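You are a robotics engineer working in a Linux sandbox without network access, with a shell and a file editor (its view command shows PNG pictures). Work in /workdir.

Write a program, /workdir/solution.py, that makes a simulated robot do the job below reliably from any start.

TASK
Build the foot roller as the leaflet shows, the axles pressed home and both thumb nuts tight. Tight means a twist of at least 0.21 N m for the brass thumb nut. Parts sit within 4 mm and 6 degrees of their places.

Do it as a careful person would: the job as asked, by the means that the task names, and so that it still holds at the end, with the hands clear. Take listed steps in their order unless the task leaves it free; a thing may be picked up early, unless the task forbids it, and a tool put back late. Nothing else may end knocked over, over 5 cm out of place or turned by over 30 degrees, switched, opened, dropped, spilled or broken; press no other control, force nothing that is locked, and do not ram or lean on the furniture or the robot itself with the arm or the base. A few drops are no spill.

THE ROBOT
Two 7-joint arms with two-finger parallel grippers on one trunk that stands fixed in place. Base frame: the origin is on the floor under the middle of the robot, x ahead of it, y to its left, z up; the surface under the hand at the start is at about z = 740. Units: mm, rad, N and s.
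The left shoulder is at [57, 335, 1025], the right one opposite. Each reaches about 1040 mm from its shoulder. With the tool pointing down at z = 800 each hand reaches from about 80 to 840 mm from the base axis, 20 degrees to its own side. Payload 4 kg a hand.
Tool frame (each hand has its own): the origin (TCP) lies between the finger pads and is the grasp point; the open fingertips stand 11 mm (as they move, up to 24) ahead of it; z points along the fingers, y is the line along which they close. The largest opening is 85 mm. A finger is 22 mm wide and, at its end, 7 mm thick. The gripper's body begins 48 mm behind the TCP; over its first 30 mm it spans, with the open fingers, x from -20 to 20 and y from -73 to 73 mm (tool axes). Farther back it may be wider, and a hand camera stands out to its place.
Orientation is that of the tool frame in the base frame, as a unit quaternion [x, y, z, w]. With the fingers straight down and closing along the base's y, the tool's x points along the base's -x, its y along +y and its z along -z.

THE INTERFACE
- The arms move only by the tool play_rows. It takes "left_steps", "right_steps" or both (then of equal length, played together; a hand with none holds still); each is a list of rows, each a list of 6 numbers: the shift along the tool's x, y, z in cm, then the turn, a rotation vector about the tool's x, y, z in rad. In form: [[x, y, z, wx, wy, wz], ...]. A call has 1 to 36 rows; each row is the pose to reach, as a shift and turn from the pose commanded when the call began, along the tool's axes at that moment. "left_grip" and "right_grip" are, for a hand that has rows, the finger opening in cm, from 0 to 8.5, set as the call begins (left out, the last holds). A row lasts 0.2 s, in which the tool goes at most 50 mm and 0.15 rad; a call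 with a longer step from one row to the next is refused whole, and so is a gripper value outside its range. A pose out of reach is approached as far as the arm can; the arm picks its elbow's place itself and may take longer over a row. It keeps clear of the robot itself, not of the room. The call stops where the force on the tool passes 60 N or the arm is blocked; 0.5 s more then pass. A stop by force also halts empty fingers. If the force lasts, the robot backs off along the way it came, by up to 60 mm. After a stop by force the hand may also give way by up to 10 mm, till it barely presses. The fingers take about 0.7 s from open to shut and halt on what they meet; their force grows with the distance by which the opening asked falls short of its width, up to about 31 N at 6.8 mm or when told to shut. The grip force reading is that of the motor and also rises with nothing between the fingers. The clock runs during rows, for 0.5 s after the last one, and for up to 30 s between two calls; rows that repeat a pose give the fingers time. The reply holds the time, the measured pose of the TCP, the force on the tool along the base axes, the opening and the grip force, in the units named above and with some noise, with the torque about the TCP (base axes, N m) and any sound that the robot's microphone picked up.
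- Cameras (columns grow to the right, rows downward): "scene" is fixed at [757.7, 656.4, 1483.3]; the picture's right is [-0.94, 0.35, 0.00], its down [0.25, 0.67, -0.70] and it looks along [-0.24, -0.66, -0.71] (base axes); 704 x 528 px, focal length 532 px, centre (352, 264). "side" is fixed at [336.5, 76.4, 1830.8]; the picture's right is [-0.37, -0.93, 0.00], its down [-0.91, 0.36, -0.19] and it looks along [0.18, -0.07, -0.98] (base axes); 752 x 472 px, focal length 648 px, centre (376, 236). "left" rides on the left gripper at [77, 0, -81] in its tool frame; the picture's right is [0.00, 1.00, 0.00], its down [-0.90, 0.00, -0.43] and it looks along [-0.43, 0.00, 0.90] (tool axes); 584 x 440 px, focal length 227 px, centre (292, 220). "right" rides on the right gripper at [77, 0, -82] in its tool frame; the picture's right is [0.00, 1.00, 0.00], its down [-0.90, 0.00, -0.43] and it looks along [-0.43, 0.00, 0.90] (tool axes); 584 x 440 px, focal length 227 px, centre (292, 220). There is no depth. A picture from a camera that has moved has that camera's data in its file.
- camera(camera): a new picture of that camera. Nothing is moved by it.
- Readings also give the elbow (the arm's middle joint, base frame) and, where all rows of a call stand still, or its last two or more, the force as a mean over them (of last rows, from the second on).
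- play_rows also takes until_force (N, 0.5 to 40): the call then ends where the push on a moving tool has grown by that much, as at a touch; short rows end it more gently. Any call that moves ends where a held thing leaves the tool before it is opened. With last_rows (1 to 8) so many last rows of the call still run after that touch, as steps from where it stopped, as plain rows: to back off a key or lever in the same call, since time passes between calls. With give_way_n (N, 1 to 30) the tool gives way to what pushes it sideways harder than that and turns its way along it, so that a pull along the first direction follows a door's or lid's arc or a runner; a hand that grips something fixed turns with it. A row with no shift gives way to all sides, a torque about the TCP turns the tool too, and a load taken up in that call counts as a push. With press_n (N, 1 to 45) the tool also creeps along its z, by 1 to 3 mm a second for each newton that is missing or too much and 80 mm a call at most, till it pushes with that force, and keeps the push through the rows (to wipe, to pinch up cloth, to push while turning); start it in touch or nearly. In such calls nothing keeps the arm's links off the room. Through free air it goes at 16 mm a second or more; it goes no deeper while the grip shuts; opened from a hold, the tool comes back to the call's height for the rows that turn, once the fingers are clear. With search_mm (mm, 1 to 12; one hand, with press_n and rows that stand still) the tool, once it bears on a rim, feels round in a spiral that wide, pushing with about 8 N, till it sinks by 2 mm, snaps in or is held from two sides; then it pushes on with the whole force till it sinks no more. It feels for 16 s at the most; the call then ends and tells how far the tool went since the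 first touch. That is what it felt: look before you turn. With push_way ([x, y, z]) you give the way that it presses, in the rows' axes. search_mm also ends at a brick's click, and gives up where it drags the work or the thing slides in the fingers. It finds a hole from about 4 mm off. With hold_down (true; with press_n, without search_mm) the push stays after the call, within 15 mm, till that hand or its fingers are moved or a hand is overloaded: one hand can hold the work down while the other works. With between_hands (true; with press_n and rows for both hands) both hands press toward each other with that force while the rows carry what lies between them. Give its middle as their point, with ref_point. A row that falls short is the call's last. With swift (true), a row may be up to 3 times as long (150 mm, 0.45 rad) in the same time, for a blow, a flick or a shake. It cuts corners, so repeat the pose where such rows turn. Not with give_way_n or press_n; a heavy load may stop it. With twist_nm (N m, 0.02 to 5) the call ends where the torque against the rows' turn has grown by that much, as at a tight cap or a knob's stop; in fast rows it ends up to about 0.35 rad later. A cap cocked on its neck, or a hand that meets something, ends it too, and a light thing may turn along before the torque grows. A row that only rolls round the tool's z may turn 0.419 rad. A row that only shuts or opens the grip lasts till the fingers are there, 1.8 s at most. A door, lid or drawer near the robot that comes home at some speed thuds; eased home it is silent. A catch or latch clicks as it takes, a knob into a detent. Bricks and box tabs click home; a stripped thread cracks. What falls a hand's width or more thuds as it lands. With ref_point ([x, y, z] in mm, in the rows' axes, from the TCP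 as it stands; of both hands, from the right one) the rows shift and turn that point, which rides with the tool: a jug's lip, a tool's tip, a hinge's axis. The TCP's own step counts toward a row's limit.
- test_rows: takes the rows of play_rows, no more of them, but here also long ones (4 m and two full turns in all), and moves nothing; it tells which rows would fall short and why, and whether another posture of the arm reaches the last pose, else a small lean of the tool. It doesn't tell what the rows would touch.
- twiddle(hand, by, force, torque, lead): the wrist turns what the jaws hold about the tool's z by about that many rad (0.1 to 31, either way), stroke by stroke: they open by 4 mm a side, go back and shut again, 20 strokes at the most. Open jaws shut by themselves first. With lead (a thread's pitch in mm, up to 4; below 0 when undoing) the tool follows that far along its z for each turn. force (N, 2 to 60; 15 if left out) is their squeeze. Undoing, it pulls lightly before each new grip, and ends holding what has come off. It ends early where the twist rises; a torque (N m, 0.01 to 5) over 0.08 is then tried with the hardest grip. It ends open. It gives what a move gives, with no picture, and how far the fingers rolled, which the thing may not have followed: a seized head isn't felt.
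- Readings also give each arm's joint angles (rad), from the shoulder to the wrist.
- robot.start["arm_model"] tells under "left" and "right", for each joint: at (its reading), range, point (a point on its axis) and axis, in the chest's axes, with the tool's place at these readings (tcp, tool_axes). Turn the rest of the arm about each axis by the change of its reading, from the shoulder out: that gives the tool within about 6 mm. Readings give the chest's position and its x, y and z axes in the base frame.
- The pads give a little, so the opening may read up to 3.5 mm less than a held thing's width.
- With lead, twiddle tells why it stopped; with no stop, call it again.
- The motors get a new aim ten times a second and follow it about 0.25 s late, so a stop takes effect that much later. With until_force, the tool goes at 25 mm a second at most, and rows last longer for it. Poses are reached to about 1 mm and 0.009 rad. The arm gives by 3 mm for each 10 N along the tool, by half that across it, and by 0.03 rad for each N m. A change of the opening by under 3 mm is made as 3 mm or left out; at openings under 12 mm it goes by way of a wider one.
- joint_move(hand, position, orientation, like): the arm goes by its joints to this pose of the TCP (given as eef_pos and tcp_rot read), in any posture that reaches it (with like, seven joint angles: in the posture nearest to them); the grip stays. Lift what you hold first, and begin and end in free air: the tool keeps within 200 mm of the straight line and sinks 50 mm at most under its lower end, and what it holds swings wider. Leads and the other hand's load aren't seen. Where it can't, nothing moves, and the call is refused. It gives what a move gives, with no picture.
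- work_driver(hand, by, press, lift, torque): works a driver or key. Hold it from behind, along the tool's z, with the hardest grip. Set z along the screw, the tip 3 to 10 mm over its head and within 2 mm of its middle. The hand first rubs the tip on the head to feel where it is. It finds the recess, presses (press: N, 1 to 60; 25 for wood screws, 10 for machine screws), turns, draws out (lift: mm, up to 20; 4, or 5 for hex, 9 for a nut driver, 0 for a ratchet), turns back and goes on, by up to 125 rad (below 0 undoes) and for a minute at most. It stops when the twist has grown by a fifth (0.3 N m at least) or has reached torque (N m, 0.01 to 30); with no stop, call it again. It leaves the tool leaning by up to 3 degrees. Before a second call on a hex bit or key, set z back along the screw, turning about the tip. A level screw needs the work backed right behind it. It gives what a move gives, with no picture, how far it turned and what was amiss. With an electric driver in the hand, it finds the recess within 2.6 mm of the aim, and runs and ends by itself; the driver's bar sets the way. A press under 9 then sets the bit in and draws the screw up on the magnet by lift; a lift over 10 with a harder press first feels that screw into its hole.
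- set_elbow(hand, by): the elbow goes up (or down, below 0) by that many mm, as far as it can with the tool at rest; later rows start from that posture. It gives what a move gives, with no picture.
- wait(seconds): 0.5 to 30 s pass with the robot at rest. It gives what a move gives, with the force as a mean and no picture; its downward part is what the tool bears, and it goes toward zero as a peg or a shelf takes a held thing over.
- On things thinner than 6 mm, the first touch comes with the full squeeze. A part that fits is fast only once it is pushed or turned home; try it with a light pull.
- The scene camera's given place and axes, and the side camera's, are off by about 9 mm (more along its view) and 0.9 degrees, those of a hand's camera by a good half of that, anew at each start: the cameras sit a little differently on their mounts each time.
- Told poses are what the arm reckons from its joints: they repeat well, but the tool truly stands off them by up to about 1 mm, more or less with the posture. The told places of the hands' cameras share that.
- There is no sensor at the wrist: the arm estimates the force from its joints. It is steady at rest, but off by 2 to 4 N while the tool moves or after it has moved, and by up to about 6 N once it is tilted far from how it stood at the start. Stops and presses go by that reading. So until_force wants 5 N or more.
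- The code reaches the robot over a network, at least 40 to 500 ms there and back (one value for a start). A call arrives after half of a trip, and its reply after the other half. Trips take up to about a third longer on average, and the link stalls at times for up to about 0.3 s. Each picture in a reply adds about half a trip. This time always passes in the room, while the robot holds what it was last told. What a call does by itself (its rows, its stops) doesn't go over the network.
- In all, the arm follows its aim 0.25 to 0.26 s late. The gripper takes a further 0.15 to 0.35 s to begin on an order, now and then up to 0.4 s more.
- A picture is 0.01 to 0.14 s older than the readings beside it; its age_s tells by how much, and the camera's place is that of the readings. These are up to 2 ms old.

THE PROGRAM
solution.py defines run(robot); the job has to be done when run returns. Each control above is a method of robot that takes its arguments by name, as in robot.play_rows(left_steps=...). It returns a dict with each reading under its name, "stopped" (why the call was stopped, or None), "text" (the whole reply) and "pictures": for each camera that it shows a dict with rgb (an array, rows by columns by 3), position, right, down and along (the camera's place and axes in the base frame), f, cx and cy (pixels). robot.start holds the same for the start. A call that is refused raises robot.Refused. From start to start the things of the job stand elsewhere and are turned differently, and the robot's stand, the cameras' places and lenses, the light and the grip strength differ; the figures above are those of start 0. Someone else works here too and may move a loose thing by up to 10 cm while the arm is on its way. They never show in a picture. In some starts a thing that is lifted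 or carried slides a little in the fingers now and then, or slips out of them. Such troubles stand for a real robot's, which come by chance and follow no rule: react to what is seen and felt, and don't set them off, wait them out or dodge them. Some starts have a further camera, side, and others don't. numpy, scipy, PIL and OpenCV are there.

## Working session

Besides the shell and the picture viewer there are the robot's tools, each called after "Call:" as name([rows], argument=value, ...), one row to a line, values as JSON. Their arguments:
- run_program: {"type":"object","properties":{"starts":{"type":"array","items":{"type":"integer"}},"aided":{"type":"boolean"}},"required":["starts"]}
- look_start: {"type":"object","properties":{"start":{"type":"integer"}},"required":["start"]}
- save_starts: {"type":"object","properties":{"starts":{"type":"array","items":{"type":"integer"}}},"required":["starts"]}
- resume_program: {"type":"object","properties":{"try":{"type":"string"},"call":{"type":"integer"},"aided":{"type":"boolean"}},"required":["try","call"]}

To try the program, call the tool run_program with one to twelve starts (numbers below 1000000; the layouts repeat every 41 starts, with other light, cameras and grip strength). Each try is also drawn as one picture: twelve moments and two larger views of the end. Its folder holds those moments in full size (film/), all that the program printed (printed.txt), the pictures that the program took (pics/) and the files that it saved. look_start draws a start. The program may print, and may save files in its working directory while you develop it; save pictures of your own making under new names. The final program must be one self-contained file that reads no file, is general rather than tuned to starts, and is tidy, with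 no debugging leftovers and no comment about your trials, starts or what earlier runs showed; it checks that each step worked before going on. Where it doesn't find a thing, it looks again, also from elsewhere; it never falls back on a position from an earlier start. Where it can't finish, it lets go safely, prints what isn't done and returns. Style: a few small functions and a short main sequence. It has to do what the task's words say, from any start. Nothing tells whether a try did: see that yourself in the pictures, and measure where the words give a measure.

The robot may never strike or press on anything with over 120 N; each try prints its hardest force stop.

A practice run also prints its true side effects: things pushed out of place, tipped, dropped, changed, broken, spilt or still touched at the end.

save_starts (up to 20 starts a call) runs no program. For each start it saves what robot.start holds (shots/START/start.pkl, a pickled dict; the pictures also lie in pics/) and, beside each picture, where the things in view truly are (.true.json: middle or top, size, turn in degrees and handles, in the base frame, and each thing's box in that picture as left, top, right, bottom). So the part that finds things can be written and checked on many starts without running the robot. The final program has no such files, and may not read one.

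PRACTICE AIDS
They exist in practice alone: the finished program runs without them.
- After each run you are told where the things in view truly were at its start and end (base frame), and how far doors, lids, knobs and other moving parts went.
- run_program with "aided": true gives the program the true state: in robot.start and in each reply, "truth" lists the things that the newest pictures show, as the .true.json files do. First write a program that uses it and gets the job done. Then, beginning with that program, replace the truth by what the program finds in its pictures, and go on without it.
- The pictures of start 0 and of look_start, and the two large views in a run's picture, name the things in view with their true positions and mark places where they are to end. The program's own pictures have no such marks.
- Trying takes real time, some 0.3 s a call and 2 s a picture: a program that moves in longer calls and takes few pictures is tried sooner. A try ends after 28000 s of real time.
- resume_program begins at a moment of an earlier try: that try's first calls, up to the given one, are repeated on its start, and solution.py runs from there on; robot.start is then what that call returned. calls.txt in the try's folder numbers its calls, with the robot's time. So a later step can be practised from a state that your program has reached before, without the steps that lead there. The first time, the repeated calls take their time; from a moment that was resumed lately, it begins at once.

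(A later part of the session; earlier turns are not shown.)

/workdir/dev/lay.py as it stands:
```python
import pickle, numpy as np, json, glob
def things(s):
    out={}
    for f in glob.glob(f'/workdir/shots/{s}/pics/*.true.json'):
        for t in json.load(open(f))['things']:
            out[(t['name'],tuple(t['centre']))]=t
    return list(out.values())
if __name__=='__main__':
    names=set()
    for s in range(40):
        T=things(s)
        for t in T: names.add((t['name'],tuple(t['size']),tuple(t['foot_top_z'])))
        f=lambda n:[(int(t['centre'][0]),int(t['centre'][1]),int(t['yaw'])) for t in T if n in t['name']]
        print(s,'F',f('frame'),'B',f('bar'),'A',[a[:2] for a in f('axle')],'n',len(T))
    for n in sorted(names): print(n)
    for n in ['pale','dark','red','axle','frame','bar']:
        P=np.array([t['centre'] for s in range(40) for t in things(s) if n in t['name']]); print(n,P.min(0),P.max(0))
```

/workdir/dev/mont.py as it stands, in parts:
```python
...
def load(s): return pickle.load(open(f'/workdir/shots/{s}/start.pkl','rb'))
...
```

View /workdir/dev/leaf.jpg

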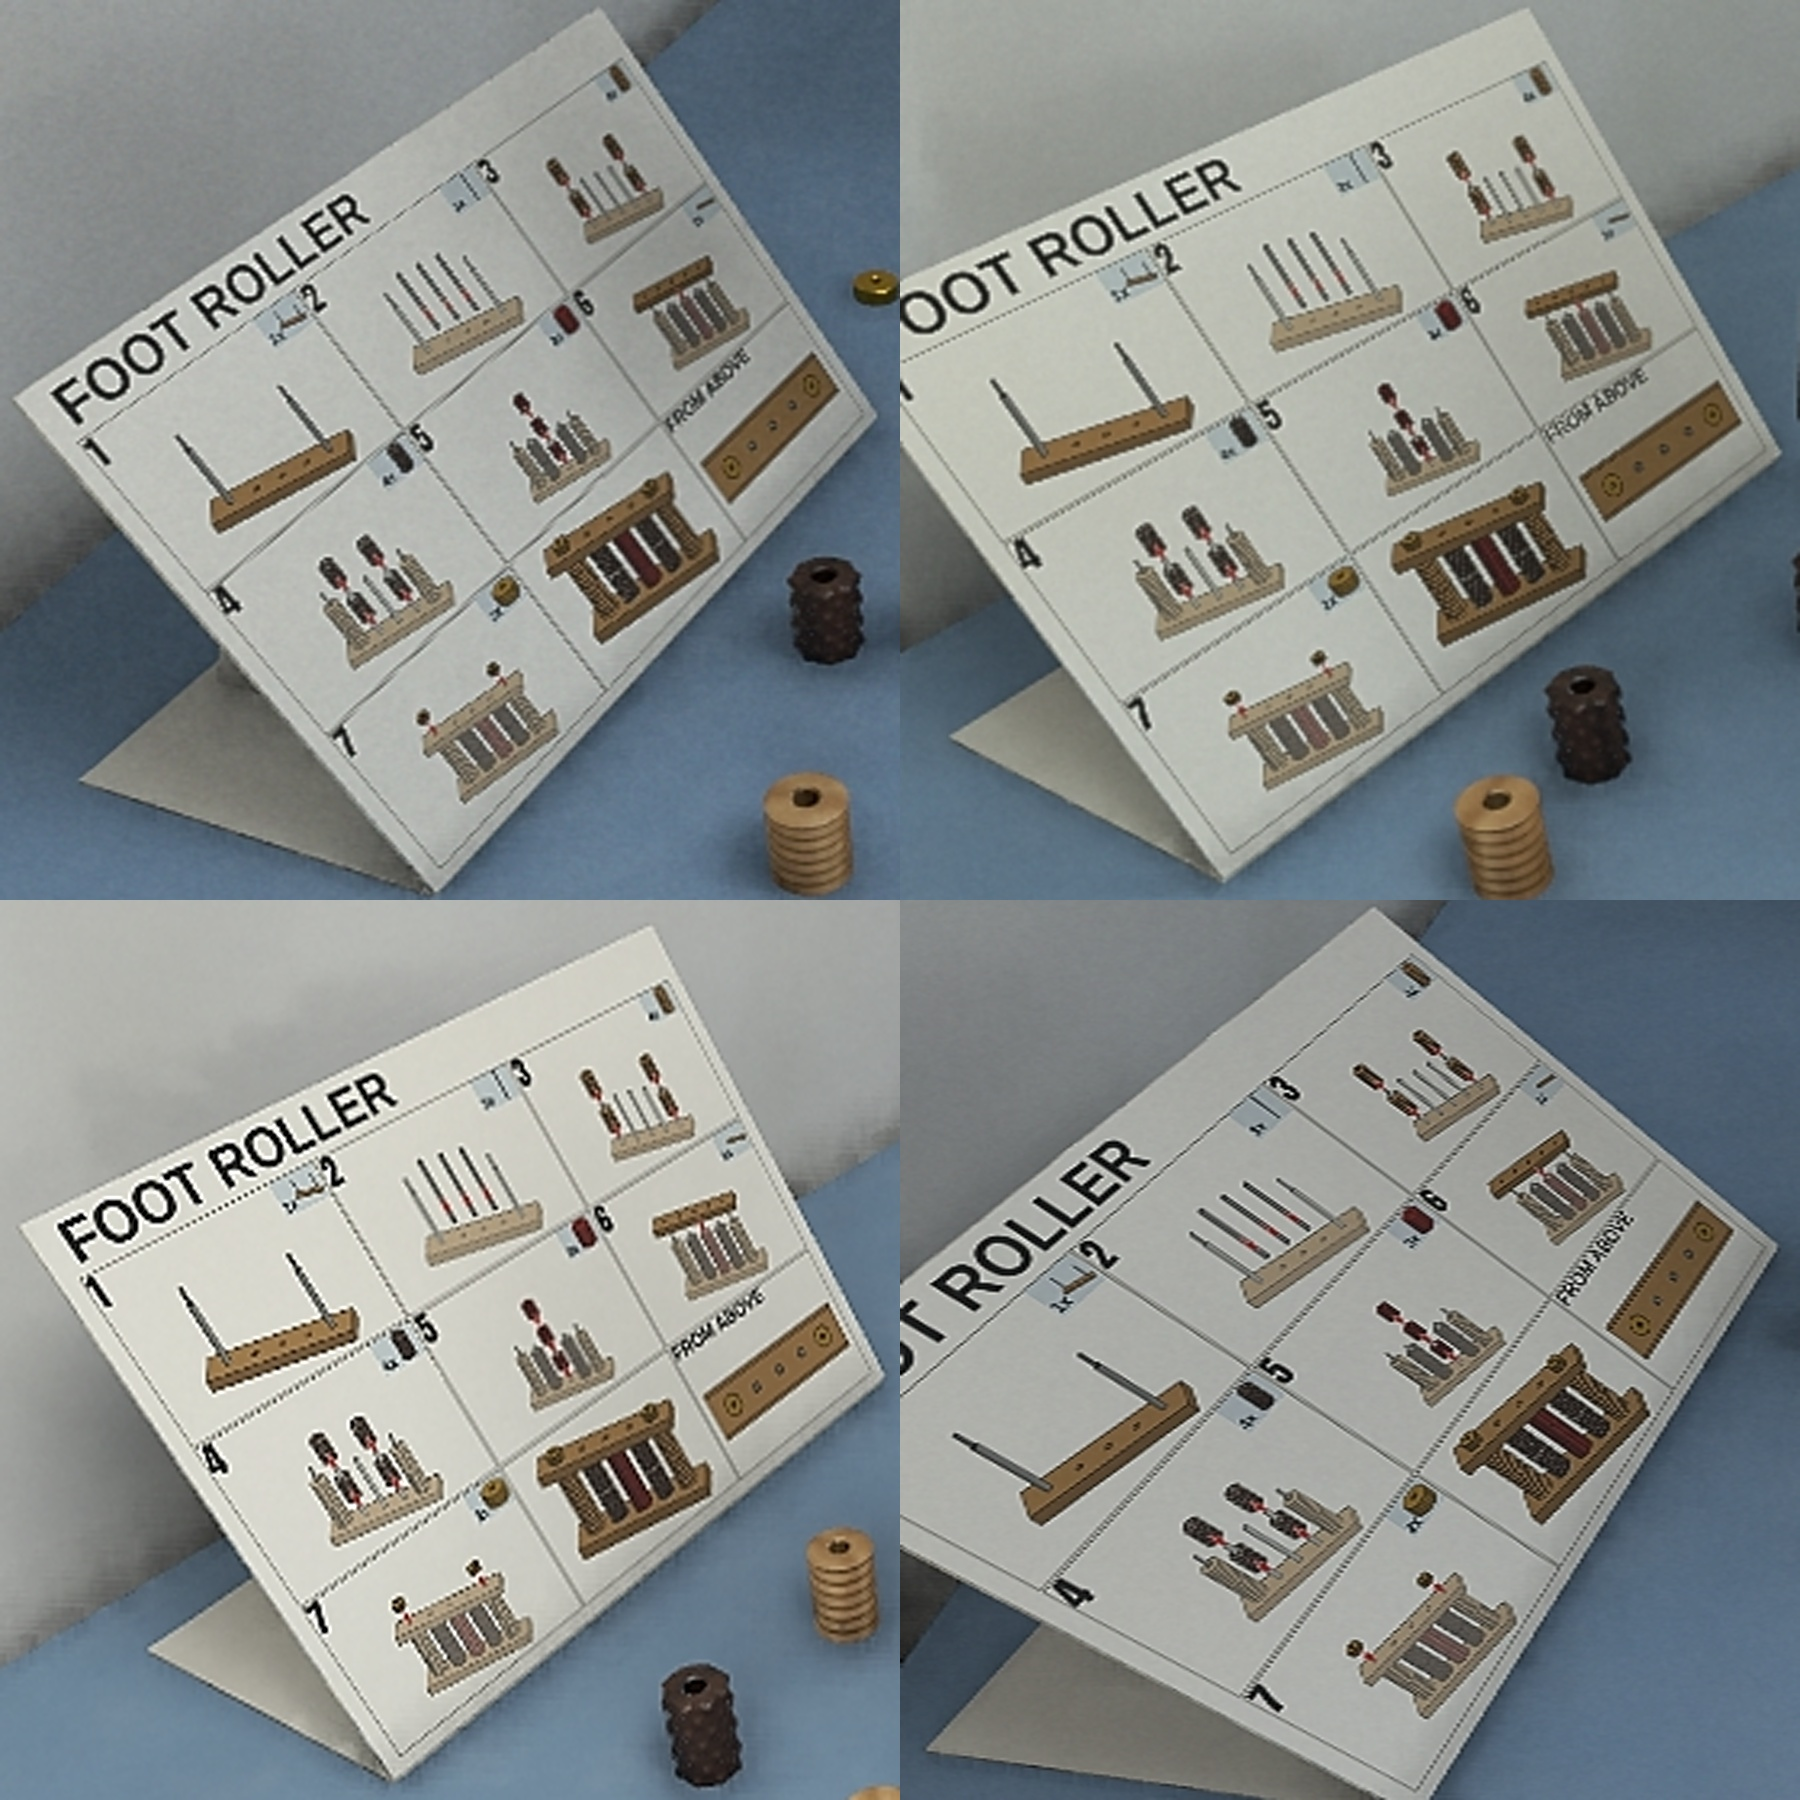

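```bash
cd /workdir; cat > dev/base.py <<'E'
import numpy as np, cv2, pickle
from scipy.spatial.transform import Rotation as Rot

def rot_z(a): return Rot.from_rotvec([0,0,a]).as_matrix()
DOWN=np.diag([-1.,1.,-1.])
def facing(yaw,tilt=0.):
    return rot_z(yaw)@Rot.from_rotvec([0,-tilt,0]).as_matrix()@DOWN
class Rig:
    def __init__(s,robot):
        s.r=robot; s.last=robot.start; s.shots=[]
    def pose(s,h):
        return np.array(s.last[h+'_eef_pos'],float),Rot.from_quat(s.last[h+'_tcp_rot']).as_matrix()
    def call(s,name,**k):
        out=getattr(s.r,name)(**k)
        if 'left_eef_pos' in out: s.last=out
        return out
    def rows(s,h,p,R=None,step=40.,turn=.13):
        p0,R0=s.pose(h)
        R=R0 if R is None else R
        d=R0.T@(np.array(p,float)-p0); w=Rot.from_matrix(R0.T@R).as_rotvec()
        n=int(max(1,np.ceil(np.linalg.norm(d)/step),np.ceil(np.linalg.norm(w)/turn)))
        return [list(np.r_[d/10,w]*(i+1)/n) for i in range(n)]
    def move(s,h,p,R=None,grip=None,step=40.,turn=.13,hold=0,**k):
        rows=s.rows(h,p,R,step,turn)
        rows=rows+[rows[-1]]*hold
        a={h+'_steps':rows}
        if grip is not None: a[h+'_grip']=grip/10
        return s.call('play_rows',**a,**k)
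    def grip(s,h,mm):
        return s.call('play_rows',**{h+'_steps':[[0]*6],h+'_grip':mm/10})
    def look(s,cam,tag=''):
        o=s.call('camera',camera=cam)
        pic=dict(o['pictures'][cam]); pic['cam']=cam; pic['tag']=tag
        if cam in('left','right'): pic['tcp'],pic['R']=s.pose(cam); pic['opening']=s.last[cam+'_opening']; pic['q']=s.last[cam+'_joint angles']
        pic['truth']=o.get('truth')
        s.shots.append(pic); return pic
    def save(s): pickle.dump(s.shots,open('shots.pkl','wb'))
    def say(s,h,tag=''):
        L=s.last
        print(tag,'t',L['clock'],'pos',L[h+'_eef_pos'],'F',L[h+'_contact_force'],'T',L[h+'_wrist_torque'],'open',L[h+'_opening'],L[h+'_finger_force'],'q',L[h+'_joint angles'],'stop',L['stopped'])
CAM=np.array([77.,0,-81.5])
def cam_at(c,R): return np.array(c,float)-R@CAM
E
cat > dev/e1.py <<'E'
def run(robot):
    g=Rig(robot)
    print(robot.start.keys()); print(robot.start['truth'])
    T=np.radians(-25.5)
    o=g.move('left',[400,380,1080]); print(o.keys()); print(o['text']); print(o['pictures'].keys())
    o=g.move('right',cam_at([480,-200,1130],facing(0,T)),facing(0,T),hold=1); g.say('right'); p=g.look('right','survey'); print(g.last['text'])
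    g.move('right',cam_at([480,0,1080],facing(0,T)),facing(0,T),hold=1); g.say('right'); g.look('right','frame')
    g.move('right',cam_at([363,-111,1050],facing(0,T)),facing(0,T),hold=1); g.say('right'); g.look('right','bar')
    g.move('right',cam_at([330,-111,900],facing(0,0)),facing(0,0),hold=1); g.say('right'); g.look('right','bar close')
    g.move('right',[400,-111,950],facing(0,0))
    g.move('right',[475,-70,920],facing(0,0),hold=1); g.say('right'); g.look('right','post')
    g.move('right',[585,-372,930],facing(0,0),hold=1); g.say('right'); g.look('right','axles')
    g.move('right',[520,-372,900],facing(0,.5),hold=1); g.say('right'); g.look('right','axles side')
    g.move('right',[569,-152,930],facing(0,0))
    g.move('right',[569,-152,810],facing(0,0),hold=1); g.say('right'); g.look('right','red')
    g.look('scene'); g.look('side')
    g.move('right',[569,-152,950],facing(0,0))
    print(robot.test_rows(right_steps=[[0,0,0,0,0,1.],[0,0,0,0,0,2.],[-40,0,0,0,0,0]]))
    g.move('right',[480,-300,1050],facing(0,0))
    g.move('left',cam_at([550,250,1130],facing(0,T)),facing(0,T),hold=1); g.say('left'); g.look('left','survey')
    g.move('left',[609,229,900],facing(0,0))
    g.move('left',[609,229,830],facing(0,0),hold=1); g.say('left'); g.look('left','pale')
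    g.move('left',[609,229,950],facing(0,0))
    g.move('left',[680,280,930],facing(0,.6),hold=1); g.say('left'); g.look('left','leaf')
    g.save()
E
cat dev/base.py dev/e1.py > solution.py
```

```text
(no output)
```

Call:
run_program(starts=[0], aided=true)

```text
start 0: the program ran to its end; ended at 46 s after 32 calls; force stops 0; side effects: none; picture: runs/003_start0/film.png
truly, at the start (base frame, mm): foot roller frame middle [487.0, 1.0, 817.0], turned -107.0 degrees; wooden side bar middle [363.0, -111.0, 748.0], turned 81.0 degrees; pale ribbed roller middle [609.0, 52.0, 767.0], turned -127.0 degrees; pale ribbed roller middle [502.0, 328.0, 767.0], turned 54.0 degrees; pale ribbed roller middle [673.0, 326.0, 767.0], turned 53.0 degrees; pale ribbed roller middle [609.0, 229.0, 767.0], turned -156.0 degrees; dark knobbed roller middle [466.0, 186.0, 767.0], turned 87.0 degrees; dark knobbed roller middle [513.0, 254.0, 767.0], turned -154.0 degrees; dark knobbed roller middle [701.0, 84.0, 767.0], turned -153.0 degrees; dark knobbed roller middle [603.0, 145.0, 767.0], turned 145.0 degrees; red fluted roller middle [569.0, -152.0, 758.0], turned -162.0 degrees; red fluted roller middle [348.0, -344.0, 758.0], turned -153.0 degrees; red fluted roller middle [411.0, -243.0, 758.0], turned -20.0 degrees; steel axle middle [591.0, -322.0, 812.0], turned 172.0 degrees; steel axle middle [585.0, -372.0, 812.0], turned 172.0 degrees; steel axle middle [578.0, -421.0, 812.0], turned 172.0 degrees
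truly, at the end (base frame, mm): foot roller frame middle [487.0, 1.0, 817.0], turned -107.0 degrees; wooden side bar middle [363.0, -111.0, 748.0], turned 81.0 degrees; pale ribbed roller middle [609.0, 52.0, 767.0], turned -127.0 degrees; pale ribbed roller middle [502.0, 328.0, 767.0], turned 54.0 degrees; pale ribbed roller middle [673.0, 326.0, 767.0], turned 53.0 degrees; pale ribbed roller middle [609.0, 229.0, 767.0], turned -156.0 degrees; dark knobbed roller middle [466.0, 186.0, 767.0], turned 87.0 degrees; dark knobbed roller middle [513.0, 254.0, 767.0], turned -154.0 degrees; dark knobbed roller middle [701.0, 84.0, 767.0], turned -153.0 degrees; dark knobbed roller middle [603.0, 145.0, 767.0], turned 145.0 degrees; red fluted roller middle [569.0, -152.0, 758.0], turned -162.0 degrees; red fluted roller middle [348.0, -344.0, 758.0], turned -153.0 degrees; red fluted roller middle [411.0, -243.0, 758.0], turned -20.0 degrees; steel axle middle [591.0, -322.0, 812.0], turned 172.0 degrees; steel axle middle [585.0, -372.0, 812.0], turned 172.0 degrees; steel axle middle [578.0, -421.0, 812.0], turned 172.0 degrees
entre': [609.0, 52.0, 767.0], 'size': [35.0, 33.0, 54.0], 'yaw': -127.0, 'tilt': 0, 'foot_top_z': [740.0, 794.0]}, {'name': 'pale ribbed roller', 'centre': [502.0, 328.0, 767.0], 'size': [35.0, 33.0, 54.0], 'yaw': 54.0, 'tilt': 0, 'foot_top_z': [740.0, 794.0]}, {'name': 'pale ribbed roller', 'centre': [673.0, 326.0, 767.0], 'size': [35.0, 33.0, 54.0], 'yaw': 53.0, 'tilt': 0, 'foot_top_z': [740.0, 794.0]}, {'name': 'pale ribbed roller', 'centre': [609.0, 229.0, 767.0], 'size': [35.0, 33.0, 54.0], 'yaw': -156.0, 'tilt': 0, 'foot_top_z': [740.0, 794.0]}, {'name': 'dark knobbed roller', 'centre': [466.0, 186.0, 767.0], 'size': [35.0, 33.0, 54.0],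 'yaw': 87.0, 'tilt': 0, 'foot_top_z': [740.0, 794.0]}, {'name': 'dark knobbed roller', 'centre': [513.0, 254.0, 767.0], 'size': [35.0, 33.0, 54.0], 'yaw': -154.0, 'tilt': 0, 'foot_top_z': [740.0, 794.0]}, {'name': 'dark knobbed roller', 'centre': [701.0, 84.0, 767.0], 'size': [35.0, 33.0, 54.0], 'yaw': -153.0, 'tilt': 0, 'foot_top_z': [740.0, 794.0]}, {'name': 'dark knobbed roller', 'centre': [603.0, 145.0, 767.0], 'size': [35.0, 33.0, 54.0], 'yaw': 145.0, 'tilt': 0, 'foot_top_z': [740.0, 794.0]}, {'name': 'red fluted roller', 'centre': [569.0, -152.0, 758.0], 'size': [35.0, 33.0, 36.0], 'yaw': -162.0, 'tilt': 0, 'foot_top_z': [740.0, 776.0]}, {'name': 'red fluted roller', 'centre': [348.0, -344.0, 758.0], 'size': [35.0, 33.0, 36.0], 'yaw': -153.0, 'tilt': 0, 'foot_top_z': [740.0, 776.0]}, {'name': 'red fluted roller', 'centre': [411.0, -243.0, 758.0], 'size': [35.0, 33.0, 36.0], 'yaw': -20.0, 'tilt': 0, 'foot_top_z': [740.0, 776.0]}, {'name': 'steel axle', 'centre': [591.0, -322.0, 812.0], 'size': [10.0, 10.0, 133.0], 'yaw': 172.0, 'tilt': 0, 'foot_top_z': [746.0, 879.0]}, {'name': 'steel axle', 'centre': [585.0, -372.0, 812.0], 'size': [10.0, 10.0, 133.0], 'yaw': 172.0, 'tilt': 0, 'foot_top_z': [746.0, 879.0]}, {'name': 'steel axle', 'centre': [578.0, -421.0, 812.0], 'size': [10.0, 10.0, 133.0], 'yaw': 172.0, 'tilt': 0, 'foot_top_z': [746.0, 879.0]}], 'pictures': {}}
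 t 36.9 pos [571.3, 260.0, 1028.5] F [-1.8, 2.1, 0.4] T [-0.25, -0.35, 0.09] open 85.3 0.0 q [0.0, 0.909, -0.391, 0.616, 0.208, 2.049, 2.887] stop None
 t 40.8 pos [609.4, 229.3, 830.2] F [-1.0, 0.9, 1.8] T [0.04, -0.43, -0.13] open 85.3 0.1 q [-0.211, 0.941, -0.775, 1.368, 0.688, 1.105, 2.484] stop None
 t 45.8 pos [679.7, 279.2, 930.4] F [0.5, 0.9, 0.4] T [0.05, -0.09, -0.1] open 85.3 0.0 q [-0.291, 0.607, -0.609, 1.74, 1.044, 0.464, 2.159] stop None
```

```bash
cd /workdir/runs/003_start0; ls . pics film; cat calls.txt; cut -c1-700 printed.txt | grep -v "^\[{'name'" | head -90
```

```text
.:
calls.txt
film
film.png
pics
printed.txt
shots.pkl
solution.py

film:
00_0s.png
01_7s.png
02_7s.png
03_12s.png
04_19s.png
05_25s.png
06_25s.png
07_29s.png
08_37s.png
09_44s.png
10_44s.png
11_46s.png

pics:
000_left.json
000_left.png
000_right.json
000_right.png
000_scene.json
000_scene.png
000_side.json
000_side.png
003_right.json
003_right.png
006_right.json
006_right.png
008_right.json
008_right.png
011_right.json
011_right.png
014_right.json
014_right.png
017_right.json
017_right.png
019_right.json
019_right.png
023_right.json
023_right.png
024_scene.json
024_scene.png
025_side.json
025_side.png
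031_left.json
031_left.png
034_left.json
034_left.png
038_left.json
038_left.png
1 1.7 s play_rows
2 3.6 s play_rows
3 4.0 s camera
4 6.6 s play_rows
5 7.0 s camera
6 9.3 s play_rows
7 9.7 s camera
8 11.7 s play_rows
9 12.2 s camera
10 14.0 s play_rows
11 15.7 s play_rows
12 16.1 s camera
13 19.1 s play_rows
14 19.6 s camera
15 21.8 s play_rows
16 22.2 s camera
17 25.2 s play_rows
18 27.9 s play_rows
19 28.3 s camera
20 28.8 s camera
21 29.4 s camera
22 31.4 s play_rows
23 31.8 s test_rows
24 33.6 s play_rows
25 36.9 s play_rows
26 37.3 s camera
27 39.3 s play_rows
28 40.8 s play_rows
29 41.2 s camera
30 43.7 s play_rows
31 45.8 s play_rows
32 46.2 s camera
dict_keys(['stopped', 'text', 'clock', 'left_eef_pos', 'left_tcp_rot', 'left_contact_force', 'left_wrist_torque', 'left_opening', 'left_finger_force', 'left_joint angles', 'left_elbow', 'right_eef_pos', 'right_tcp_rot', 'right_contact_force', 'right_wrist_torque', 'right_opening', 'right_finger_force', 'right_joint angles', 'right_elbow', 'chest position', 'chest axes', 'truth', 'pictures', 'arm_model'])
dict_keys(['stopped', 'text', 'clock', 'left_eef_pos', 'left_tcp_rot', 'left_contact_force', 'left_wrist_torque', 'left_opening', 'left_finger_force', 'left_joint angles', 'left_elbow', 'right_eef_pos', 'right_tcp_rot', 'right_contact_force', 'right_wrist_torque', 'right_opening', 'right_finger_force', 'right_joint angles', 'right_elbow', "left joints allow a turn about the tool's z of", 'chest position', 'chest axes', 'truth', 'pictures'])
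clock: 1.7
left_eef_pos: [399.5, 380.6, 1079.7]
left_tcp_rot: [0.0, 1.0, -0.002, 0.0]
left_contact_force: [-0.8, 1.0, 1.1]
left_wrist_torque: [-0.07, -0.39, 0.04]
left_opening: 85.3
left_finger_force: 0.1
left_joint angles: [-1.227, 0.438, -1.552, 1.639, 0.436, 1.499, 2.787]
left_elbow: [107.1, 496.9, 1408.0]
right_eef_pos: [413.9, -201.5, 1086.8]
right_tcp_rot: [0.0, 1.0, 0.0, 0.0]
right_contact_force: [0.9, -0.6, 1.0]
right_wrist_torque: [0.02, 0.17, -0.04]
right_opening: 85.3
right_finger_force: 0.0
right_joint angles: [-0.487, 0.328, -1.14, 1.531, 0.298, 1.473, 2.48]
right_elbow: [170.9, -399.1, 1425.1]
left joints allow a turn about the tool's z of: [0.873, -6.283]
chest position: [0.2, -0.0, 1024.8]
chest axes: [[1.0, 0.0, 0.0], [0.0, 1.0, 0.0], [0.0, 0.0, 1.0]]
dict_keys([])
 t 3.6 pos [514.7, -200.2, 1023.1] F [0.2, -0.1, 2.9] T [-0.13, 0.05, 0.3] open 85.3 0.0 q [-0.106, 0.899, -0.922, 0.888, 0.422, 1.965, 2.529] stop None
clock: 3.6
left_eef_pos: [399.6, 379.7, 1079.6]
left_tcp_rot: [0.0, 1.0, 0.001, 0.0]
left_contact_force: [-1.0, 1.7, 1.9]
left_wrist_torque: [-0.11, -0.33, 0.0]
left_opening: 85.3
left_finger_force: 0.0
left_joint angles: [-1.22, 0.435, -1.548, 1.639, 0.438, 1.499, 2.782]
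left_elbow: [108.1, 495.0, 1408.8]
right_eef_pos: [514.7, -200.2, 1023.1]
right_tcp_rot: [0.0, 0.976, 0.002, -0.219]
right_contact_force: [0.2, -0.1, 2.9]
right_wrist_torque: [-0.13, 0.05, 0.3]
right_opening: 85.3
right_finger_force: 0.0
right_joint angles: [-0.106, 0.899, -0.922, 0.888, 0.422, 1.965, 2.529]
right_elbow: [382.9, -372.1, 1291.0]
right joints allow a turn about the tool's z of: [6.283, -0.698]
chest position: [0.2, -0.0, 1024.8]
chest axes: [[1.0, 0.0001, 0.0], [-0.0001, 1.0, 0.0], [0.0, 0.0, 1.0]]
 t 6.6 pos [513.7, 0.5, 972.6] F [1.8, -2.0, 1.1] T [0.03, 0.14, -0.08] open 85.3 0.0 q [0.354, 1.115, -0.84, 0.49, 0.424, 2.007, 2.339] stop None
 t 9.3 pos [397.2, -111.9, 943.5] F [3.0, -2.8, 2.7] T [0.16, 0.27, 0.01] open 85.3 0.1 q [-0.082, 0.824, -0.983, 1.426, 0.33, 1.527, 2.246] stop None
 t 11.7 pos [408.1, -110.8, 818.4] F [4.0, -0.1, 0.8] T [-0.23, 0.57, 0.24] open 85.3 0.0 q [0.035, 0.726, -0.794, 1.916, 0.712, 0.813, 1.92] stop None
 t 15.7 pos [474.9, -70.3, 919.1] F [0.9, -0.3, 1.4] T [-0.25, 0.26, 0.07] open 85.3 0.1 q [0.044, 0.717, -0.888, 1.529, 0.579, 1.178, 2.098] stop None
 t 19.1 pos [586.4, -372.0, 930.2] F [1.3, 0.7, 1.2] T [-0.31, 0.17, 0.03] open 85.3 0.1 q [-0.546, 0.787, -0.904, 1.363, 0.621, 1.283, 2.763] stop None
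 t 21.8 pos [519.5, -370.5, 900.2] F [2.2, -0.3, -1.6] T [-0.17, 0.21, -0.09] open 85.3 0.1 q [-0.878, 0.517, -1.005, 2.178, 1.3, 0.419, 2.03] stop None
 t 27.9 pos [568.9, -150.1, 808.9] F [1.4, -0.9, 1.2] T [0.01, 0.3, 0.12] open 85.3 0.0 q [-0.145, 1.021, -0.953, 1.456, 0.874, 1.122, 2.175] stop None
{'stopped': None, 'text': 'right hand would fall short: row 3 (row 3: joint 4 at its end (1 is at the shoulder); short by 233.0 mm and 1.152 rad; no clear posture reaches the last pose from here)', 'right hand would fall short': 'row 3 (row 3: joint 4 at its end (1 is at the shoulder); short by 233.0 mm and 1.152 rad; no clear posture reaches the last pose from here)', 'truth': [{'name': 'foot roller frame', 'centre': [487.0, 1.0, 817.0], 'size': [260.0, 64.0, 155.0], 'yaw': -107.0, 'tilt': 0, 'foot_top_z': [740.0, 895.0]}, {'name': 'wooden side bar', 'centre': [363.0, -111.0, 748.0], 'size': [260.0, 52.0, 16.0], 'yaw': 81.0, 'tilt': 0, 'foot_top_z': [740.0, 756.0]}, {'name': 'pale ribbed ro
 t 36.9 pos [571.3, 260.0, 1028.5] F [-1.8, 2.1, 0.4] T [-0.25, -0.35, 0.09] open 85.3 0.0 q [0.0, 0.909, -0.391, 0.616, 0.208, 2.049, 2.887] stop None
 t 40.8 pos [609.4, 229.3, 830.2] F [-1.0, 0.9, 1.8] T [0.04, -0.43, -0.13] open 85.3 0.1 q [-0.211, 0.941, -0.775, 1.368, 0.688, 1.105, 2.484] stop None
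 t 45.8 pos [679.7, 279.2, 930.4] F [0.5, 0.9, 0.4] T [0.05, -0.09, -0.1] open 85.3 0.0 q [-0.291, 0.607, -0.609, 1.74, 1.044, 0.464, 2.159] stop None
```

```bash
cd /workdir; cat > dev/show.py <<'E'
import pickle,sys,cv2,numpy as np
# usage: show.py run idx,idx,.. [scale] [cols] [crop x0,y0,x1,y1]
S=pickle.load(open(sys.argv[1]+'/shots.pkl','rb'))
idx=[int(i) for i in sys.argv[2].split(',')] if sys.argv[2]!='all' else range(len(S))
sc=float(sys.argv[3]) if len(sys.argv)>3 else 1.5
cols=int(sys.argv[4]) if len(sys.argv)>4 else 2
crop=[int(v) for v in sys.argv[5].split(',')] if len(sys.argv)>5 else None
ims=[]
for i in idx:
    im=np.ascontiguousarray(S[i]['rgb'][:,:,::-1])
    if im.shape[:2]!=(440,584): im=cv2.resize(im,(584,440))
    if crop: im=im[crop[1]:crop[3],crop[0]:crop[2]]
    im=cv2.resize(im,None,fx=sc,fy=sc,interpolation=cv2.INTER_CUBIC)
    cv2.putText(im,f"{i} {S[i].get('tag','')}",(5,20),0,.6,(0,255,255),2); ims.append(im)
while len(ims)%cols: ims.append(np.zeros_like(ims[0]))
cv2.imwrite('/workdir/dev/v.jpg',np.vstack([np.hstack(ims[i:i+cols]) for i in range(0,len(ims),cols)]),[1,92])
E
python3 dev/show.py runs/003_start0 0,1,3,4,5,6,7,11 1.4 2
```

```text
(no output)
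```

View /workdir/dev/v.jpg

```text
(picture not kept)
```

```bash
cd /workdir; cat > dev/e2.py <<'E'
def run(robot):
    g=Rig(robot)
    # right camera looks horizontally along +y at the left hand
    Rr=facing(np.radians(60),np.radians(64.5))
    g.move('left',[450,280,1050],facing(np.radians(60)))
    for k in range(1):
        o=g.call('joint_move',hand='right',position=list(cam_at([300,20,1150],Rr)),orientation=list(Rot.from_matrix(Rr).as_quat())); g.say('right')
    g.move('right',cam_at([300,20,1130],Rr),Rr,hold=1); g.say('right')
    def snap(tag):
        p=g.look('right',tag); p['other']=g.pose('left'); p['oo']=g.last['left_opening']
    g.move('left',[450,280,1050],facing(np.radians(60)),hold=2)
    for op in (85,45,34,10,0):
        g.grip('left',op); g.say('left'); snap(f'front {op}')
    g.move('left',[450,280,1050],facing(np.radians(150)),hold=2)
    for op in (85,34,0):
        g.grip('left',op); snap(f'side {op}')
    g.move('left',[450,280,1050],facing(np.radians(240)),hold=2); g.say('left'); snap('back')
    for op in (85,70,60,50,40,30,20,10,0):
        g.grip('right',op); g.look('right',f'own {op}')
    g.save()
E
cat dev/base.py dev/e2.py > solution.py
```

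```text
(no output)
```

Call:
run_program(starts=[0])

```text
start 0: the program ran to its end; ended at 58 s after 41 calls; force stops 0; side effects: none; picture: runs/004_start0/film.png
truly, at the start (base frame, mm): foot roller frame middle [487.0, 1.0, 817.0], turned -107.0 degrees; wooden side bar middle [363.0, -111.0, 748.0], turned 81.0 degrees; pale ribbed roller middle [609.0, 52.0, 767.0], turned -127.0 degrees; pale ribbed roller middle [502.0, 328.0, 767.0], turned 54.0 degrees; pale ribbed roller middle [673.0, 326.0, 767.0], turned 53.0 degrees; pale ribbed roller middle [609.0, 229.0, 767.0], turned -156.0 degrees; dark knobbed roller middle [466.0, 186.0, 767.0], turned 87.0 degrees; dark knobbed roller middle [513.0, 254.0, 767.0], turned -154.0 degrees; dark knobbed roller middle [701.0, 84.0, 767.0], turned -153.0 degrees; dark knobbed roller middle [603.0, 145.0, 767.0], turned 145.0 degrees; red fluted roller middle [569.0, -152.0, 758.0], turned -162.0 degrees; red fluted roller middle [348.0, -344.0, 758.0], turned -153.0 degrees; red fluted roller middle [411.0, -243.0, 758.0], turned -20.0 degrees; steel axle middle [591.0, -322.0, 812.0], turned 172.0 degrees; steel axle middle [585.0, -372.0, 812.0], turned 172.0 degrees; steel axle middle [578.0, -421.0, 812.0], turned 172.0 degrees
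truly, at the end (base frame, mm): foot roller frame middle [487.0, 1.0, 817.0], turned -107.0 degrees; wooden side bar middle [363.0, -111.0, 748.0], turned 81.0 degrees; pale ribbed roller middle [609.0, 52.0, 767.0], turned -127.0 degrees; pale ribbed roller middle [502.0, 328.0, 767.0], turned 54.0 degrees; pale ribbed roller middle [673.0, 326.0, 767.0], turned 53.0 degrees; pale ribbed roller middle [609.0, 229.0, 767.0], turned -156.0 degrees; dark knobbed roller middle [466.0, 186.0, 767.0], turned 87.0 degrees; dark knobbed roller middle [513.0, 254.0, 767.0], turned -154.0 degrees; dark knobbed roller middle [701.0, 84.0, 767.0], turned -153.0 degrees; dark knobbed roller middle [603.0, 145.0, 767.0], turned 145.0 degrees; red fluted roller middle [569.0, -152.0, 758.0], turned -162.0 degrees; red fluted roller middle [348.0, -344.0, 758.0], turned -153.0 degrees; red fluted roller middle [411.0, -243.0, 758.0], turned -20.0 degrees; steel axle middle [591.0, -322.0, 812.0], turned 172.0 degrees; steel axle middle [585.0, -372.0, 812.0], turned 172.0 degrees; steel axle middle [578.0, -421.0, 812.0], turned 172.0 degrees
 t 10.2 pos [353.4, 112.0, 1184.1] F [0.5, 3.0, 3.0] T [-0.74, 0.15, -0.1] open 85.3 0.2 q [2.147, -0.243, 1.026, 2.091, 1.367, 0.169, 1.927] stop None
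 t 11.9 pos [353.6, 112.5, 1164.5] F [-1.8, 4.2, 2.1] T [-0.85, 0.0, -0.19] open 85.3 0.1 q [2.215, -0.227, 1.115, 2.147, 1.93, 0.155, 1.368] stop None
 t 14.5 pos [450.1, 280.3, 1049.9] F [-1.6, 0.9, -0.2] T [0.03, -0.38, 0.14] open 85.3 0.1 q [-0.595, 0.358, -0.998, 1.583, 0.304, 1.368, 1.653] stop None
 t 17.0 pos [450.1, 280.3, 1049.9] F [-1.5, 1.0, -0.1] T [0.01, -0.38, 0.14] open 45.2 0.0 q [-0.595, 0.36, -0.998, 1.583, 0.304, 1.368, 1.653] stop None
 t 19.1 pos [450.1, 280.3, 1049.9] F [-1.7, 1.0, -0.3] T [0.03, -0.4, 0.14] open 34.3 0.1 q [-0.595, 0.36, -0.998, 1.583, 0.304, 1.368, 1.653] stop None
 t 21.3 pos [450.1, 280.3, 1049.9] F [-1.5, 1.1, -0.1] T [0.0, -0.38, 0.14] open 10.4 0.0 q [-0.595, 0.36, -0.998, 1.583, 0.304, 1.368, 1.653] stop None
 t 23.3 pos [450.1, 280.3, 1049.9] F [-1.6, 1.0, -0.1] T [0.02, -0.38, 0.14] open 0.0 22.6 q [-0.595, 0.36, -0.998, 1.583, 0.304, 1.368, 1.653] stop None
 t 39.1 pos [450.3, 280.6, 1050.2] F [-3.3, 0.5, 1.3] T [-0.12, -0.63, 0.06] open 0.0 24.9 q [-0.162, 0.232, -0.358, 1.597, 0.08, 1.325, -1.253] stop None
```

```bash
cd /workdir; cat > dev/grid.py <<'E'
import pickle,sys,cv2,numpy as np
S=pickle.load(open('runs/004_start0/shots.pkl','rb'))
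def proj(p,X):
    d=X-p['position']; return np.stack([p['cx']+p['f']*(d@p['right'])/(d@p['along']),p['cy']+p['f']*(d@p['down'])/(d@p['along'])],-1)
ims=[]
for i in (0,2,3,5,7,8):
    p=S[i]; t,R=p['other']
    ax=0 if 'side' in p['tag'] else 1
    a,z=np.meshgrid(np.arange(-130,130,.5),np.arange(-200,50,.5))
    L=np.zeros(a.shape+(3,)); L[...,ax]=a; L[...,2]=z
    uv=proj(p,t+L@R.T).astype(np.float32)
    im=cv2.remap(np.ascontiguousarray(p['rgb'][:,:,::-1]),uv[...,0],uv[...,1],cv2.INTER_CUBIC)
    im=(255*(im/255.)**.55).astype(np.uint8)
    for v in range(-120,130,20):
        x=int((v+130)*2); cv2.line(im,(x,0),(x,499),(0,255,255) if v else (0,0,255),1) if v%40==0 else None; cv2.putText(im,str(v),(x-10,495),0,.35,(0,0,255),1)
    for v in range(-200,50,20):
        y=int((v+200)*2); cv2.line(im,(0,y),(519,y),(0,255,255) if v else (0,0,255),1) if v%40==0 else None; cv2.putText(im,str(v),(0,y),0,.35,(0,0,255),1)
    cv2.putText(im,p['tag'],(40,20),0,.6,(255,0,0),2)
    ims.append(im)
cv2.imwrite('dev/v.jpg',np.vstack([np.hstack(ims[:3]),np.hstack(ims[3:])]),[1,92])
E
python3 dev/grid.py
```

```text
(no output)
```

View /workdir/dev/v.jpg

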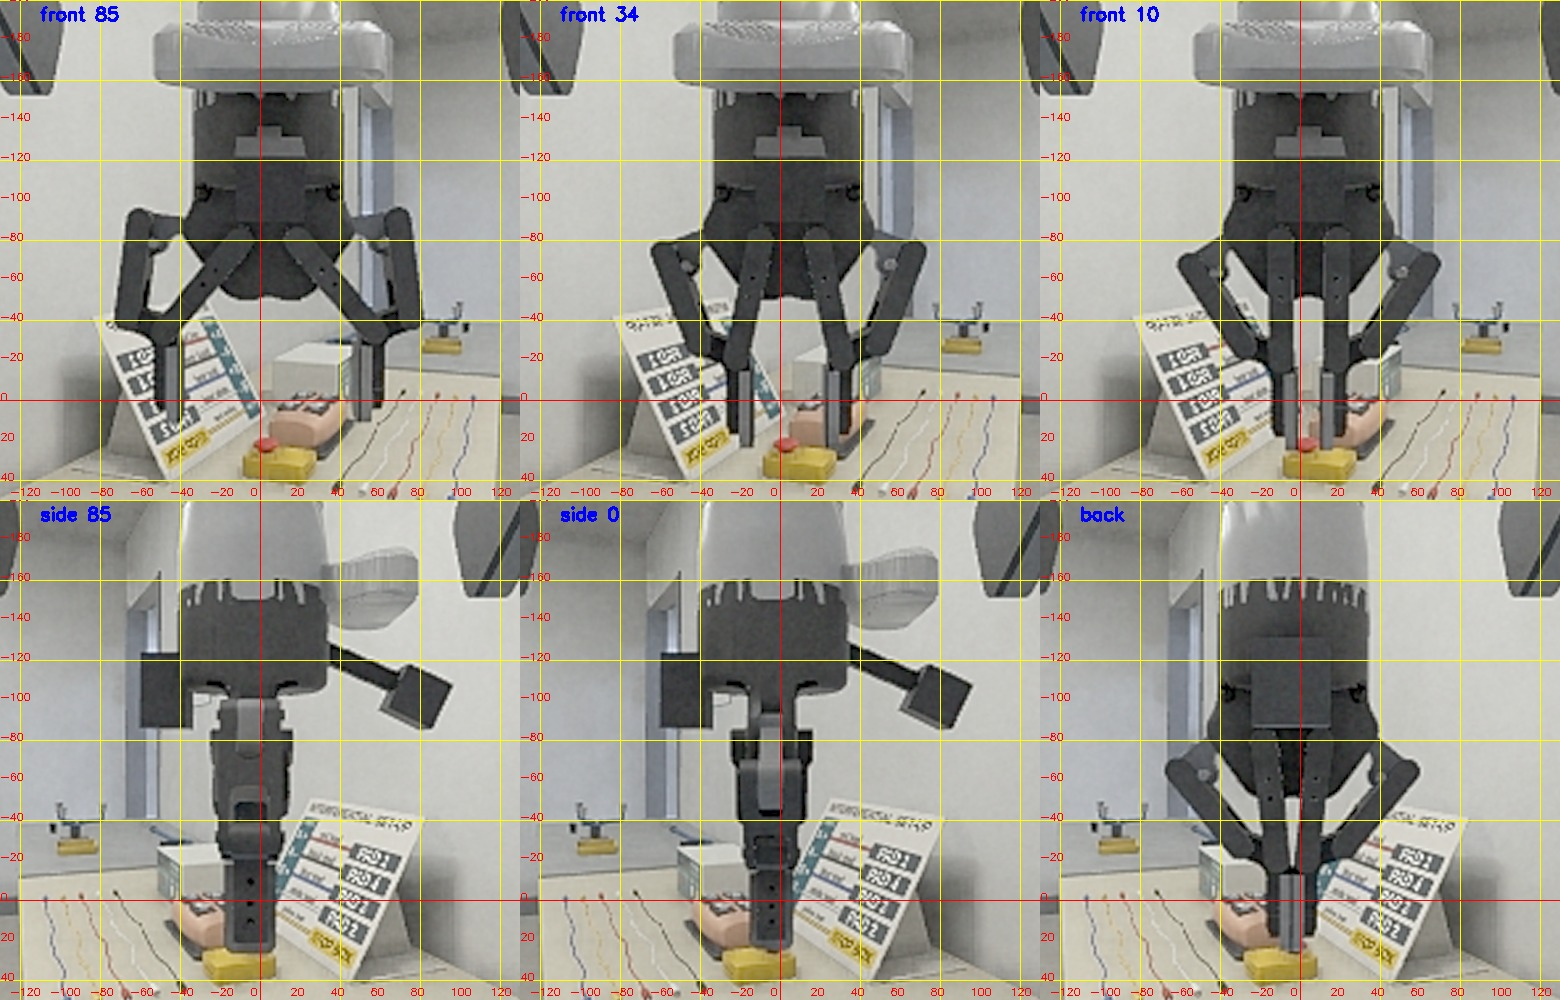

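```bash
cd /workdir; cat > dev/maps.py <<'E'
import pickle,sys,cv2,numpy as np
sys.path.insert(0,'dev')
from lay import things
def proj(p,X):
    d=X-p['position']; return np.stack([p['cx']+p['f']*(d@p['right'])/(d@p['along']),p['cy']+p['f']*(d@p['down'])/(d@p['along'])],-1)
k=0.3
def px(x,y): return (int((700-y)*k),int((1100-x)*k))
ims=[]
for s in range(40):
    d=pickle.load(open(f'shots/{s}/start.pkl','rb')); p=d['pictures']['side']
    y,x=np.meshgrid(np.arange(700,-650,-1/k),np.arange(1100,150,-1/k))
    uv=proj(p,np.stack([x,y,0*x+745],-1)).astype(np.float32)
    im=cv2.remap(np.ascontiguousarray(p['rgb'][:,:,::-1]),uv[...,0],uv[...,1],cv2.INTER_LINEAR)
    for sy in (335,-335): cv2.circle(im,px(57,sy),int(675*k),(0,255,0),1)
    for t in things(s):
        c=t['centre']; n=t['name']
        if 'roller' in n and 'frame' not in n:
            cv2.circle(im,px(*c[:2]),5,{'p':(120,200,255),'d':(0,0,0),'r':(0,0,255)}[n[0]],-1)
        elif 'axle' in n: cv2.circle(im,px(*c[:2]),2,(255,255,255),-1)
        else:
            a=np.radians(t['yaw']); u=np.array([np.cos(a),np.sin(a)]); v=np.array([-u[1],u[0]])
            P=[px(*(np.array(c[:2])+i*u*130+j*v*t['size'][1]/2)) for i,j in((1,1),(1,-1),(-1,-1),(-1,1))]
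            cv2.polylines(im,[np.array(P)],True,(255,0,255) if 'frame' in n else (0,255,255),1)
    cv2.putText(im,str(s),(5,20),0,.7,(0,255,255),2); ims.append(im)
for g in range(2):
    cv2.imwrite(f'dev/maps{g}.jpg',np.vstack([np.hstack(ims[g*20+i:g*20+i+4]) for i in range(0,20,4)]),[1,90])
E
python3 dev/maps.py
```

```text
(no output)
```

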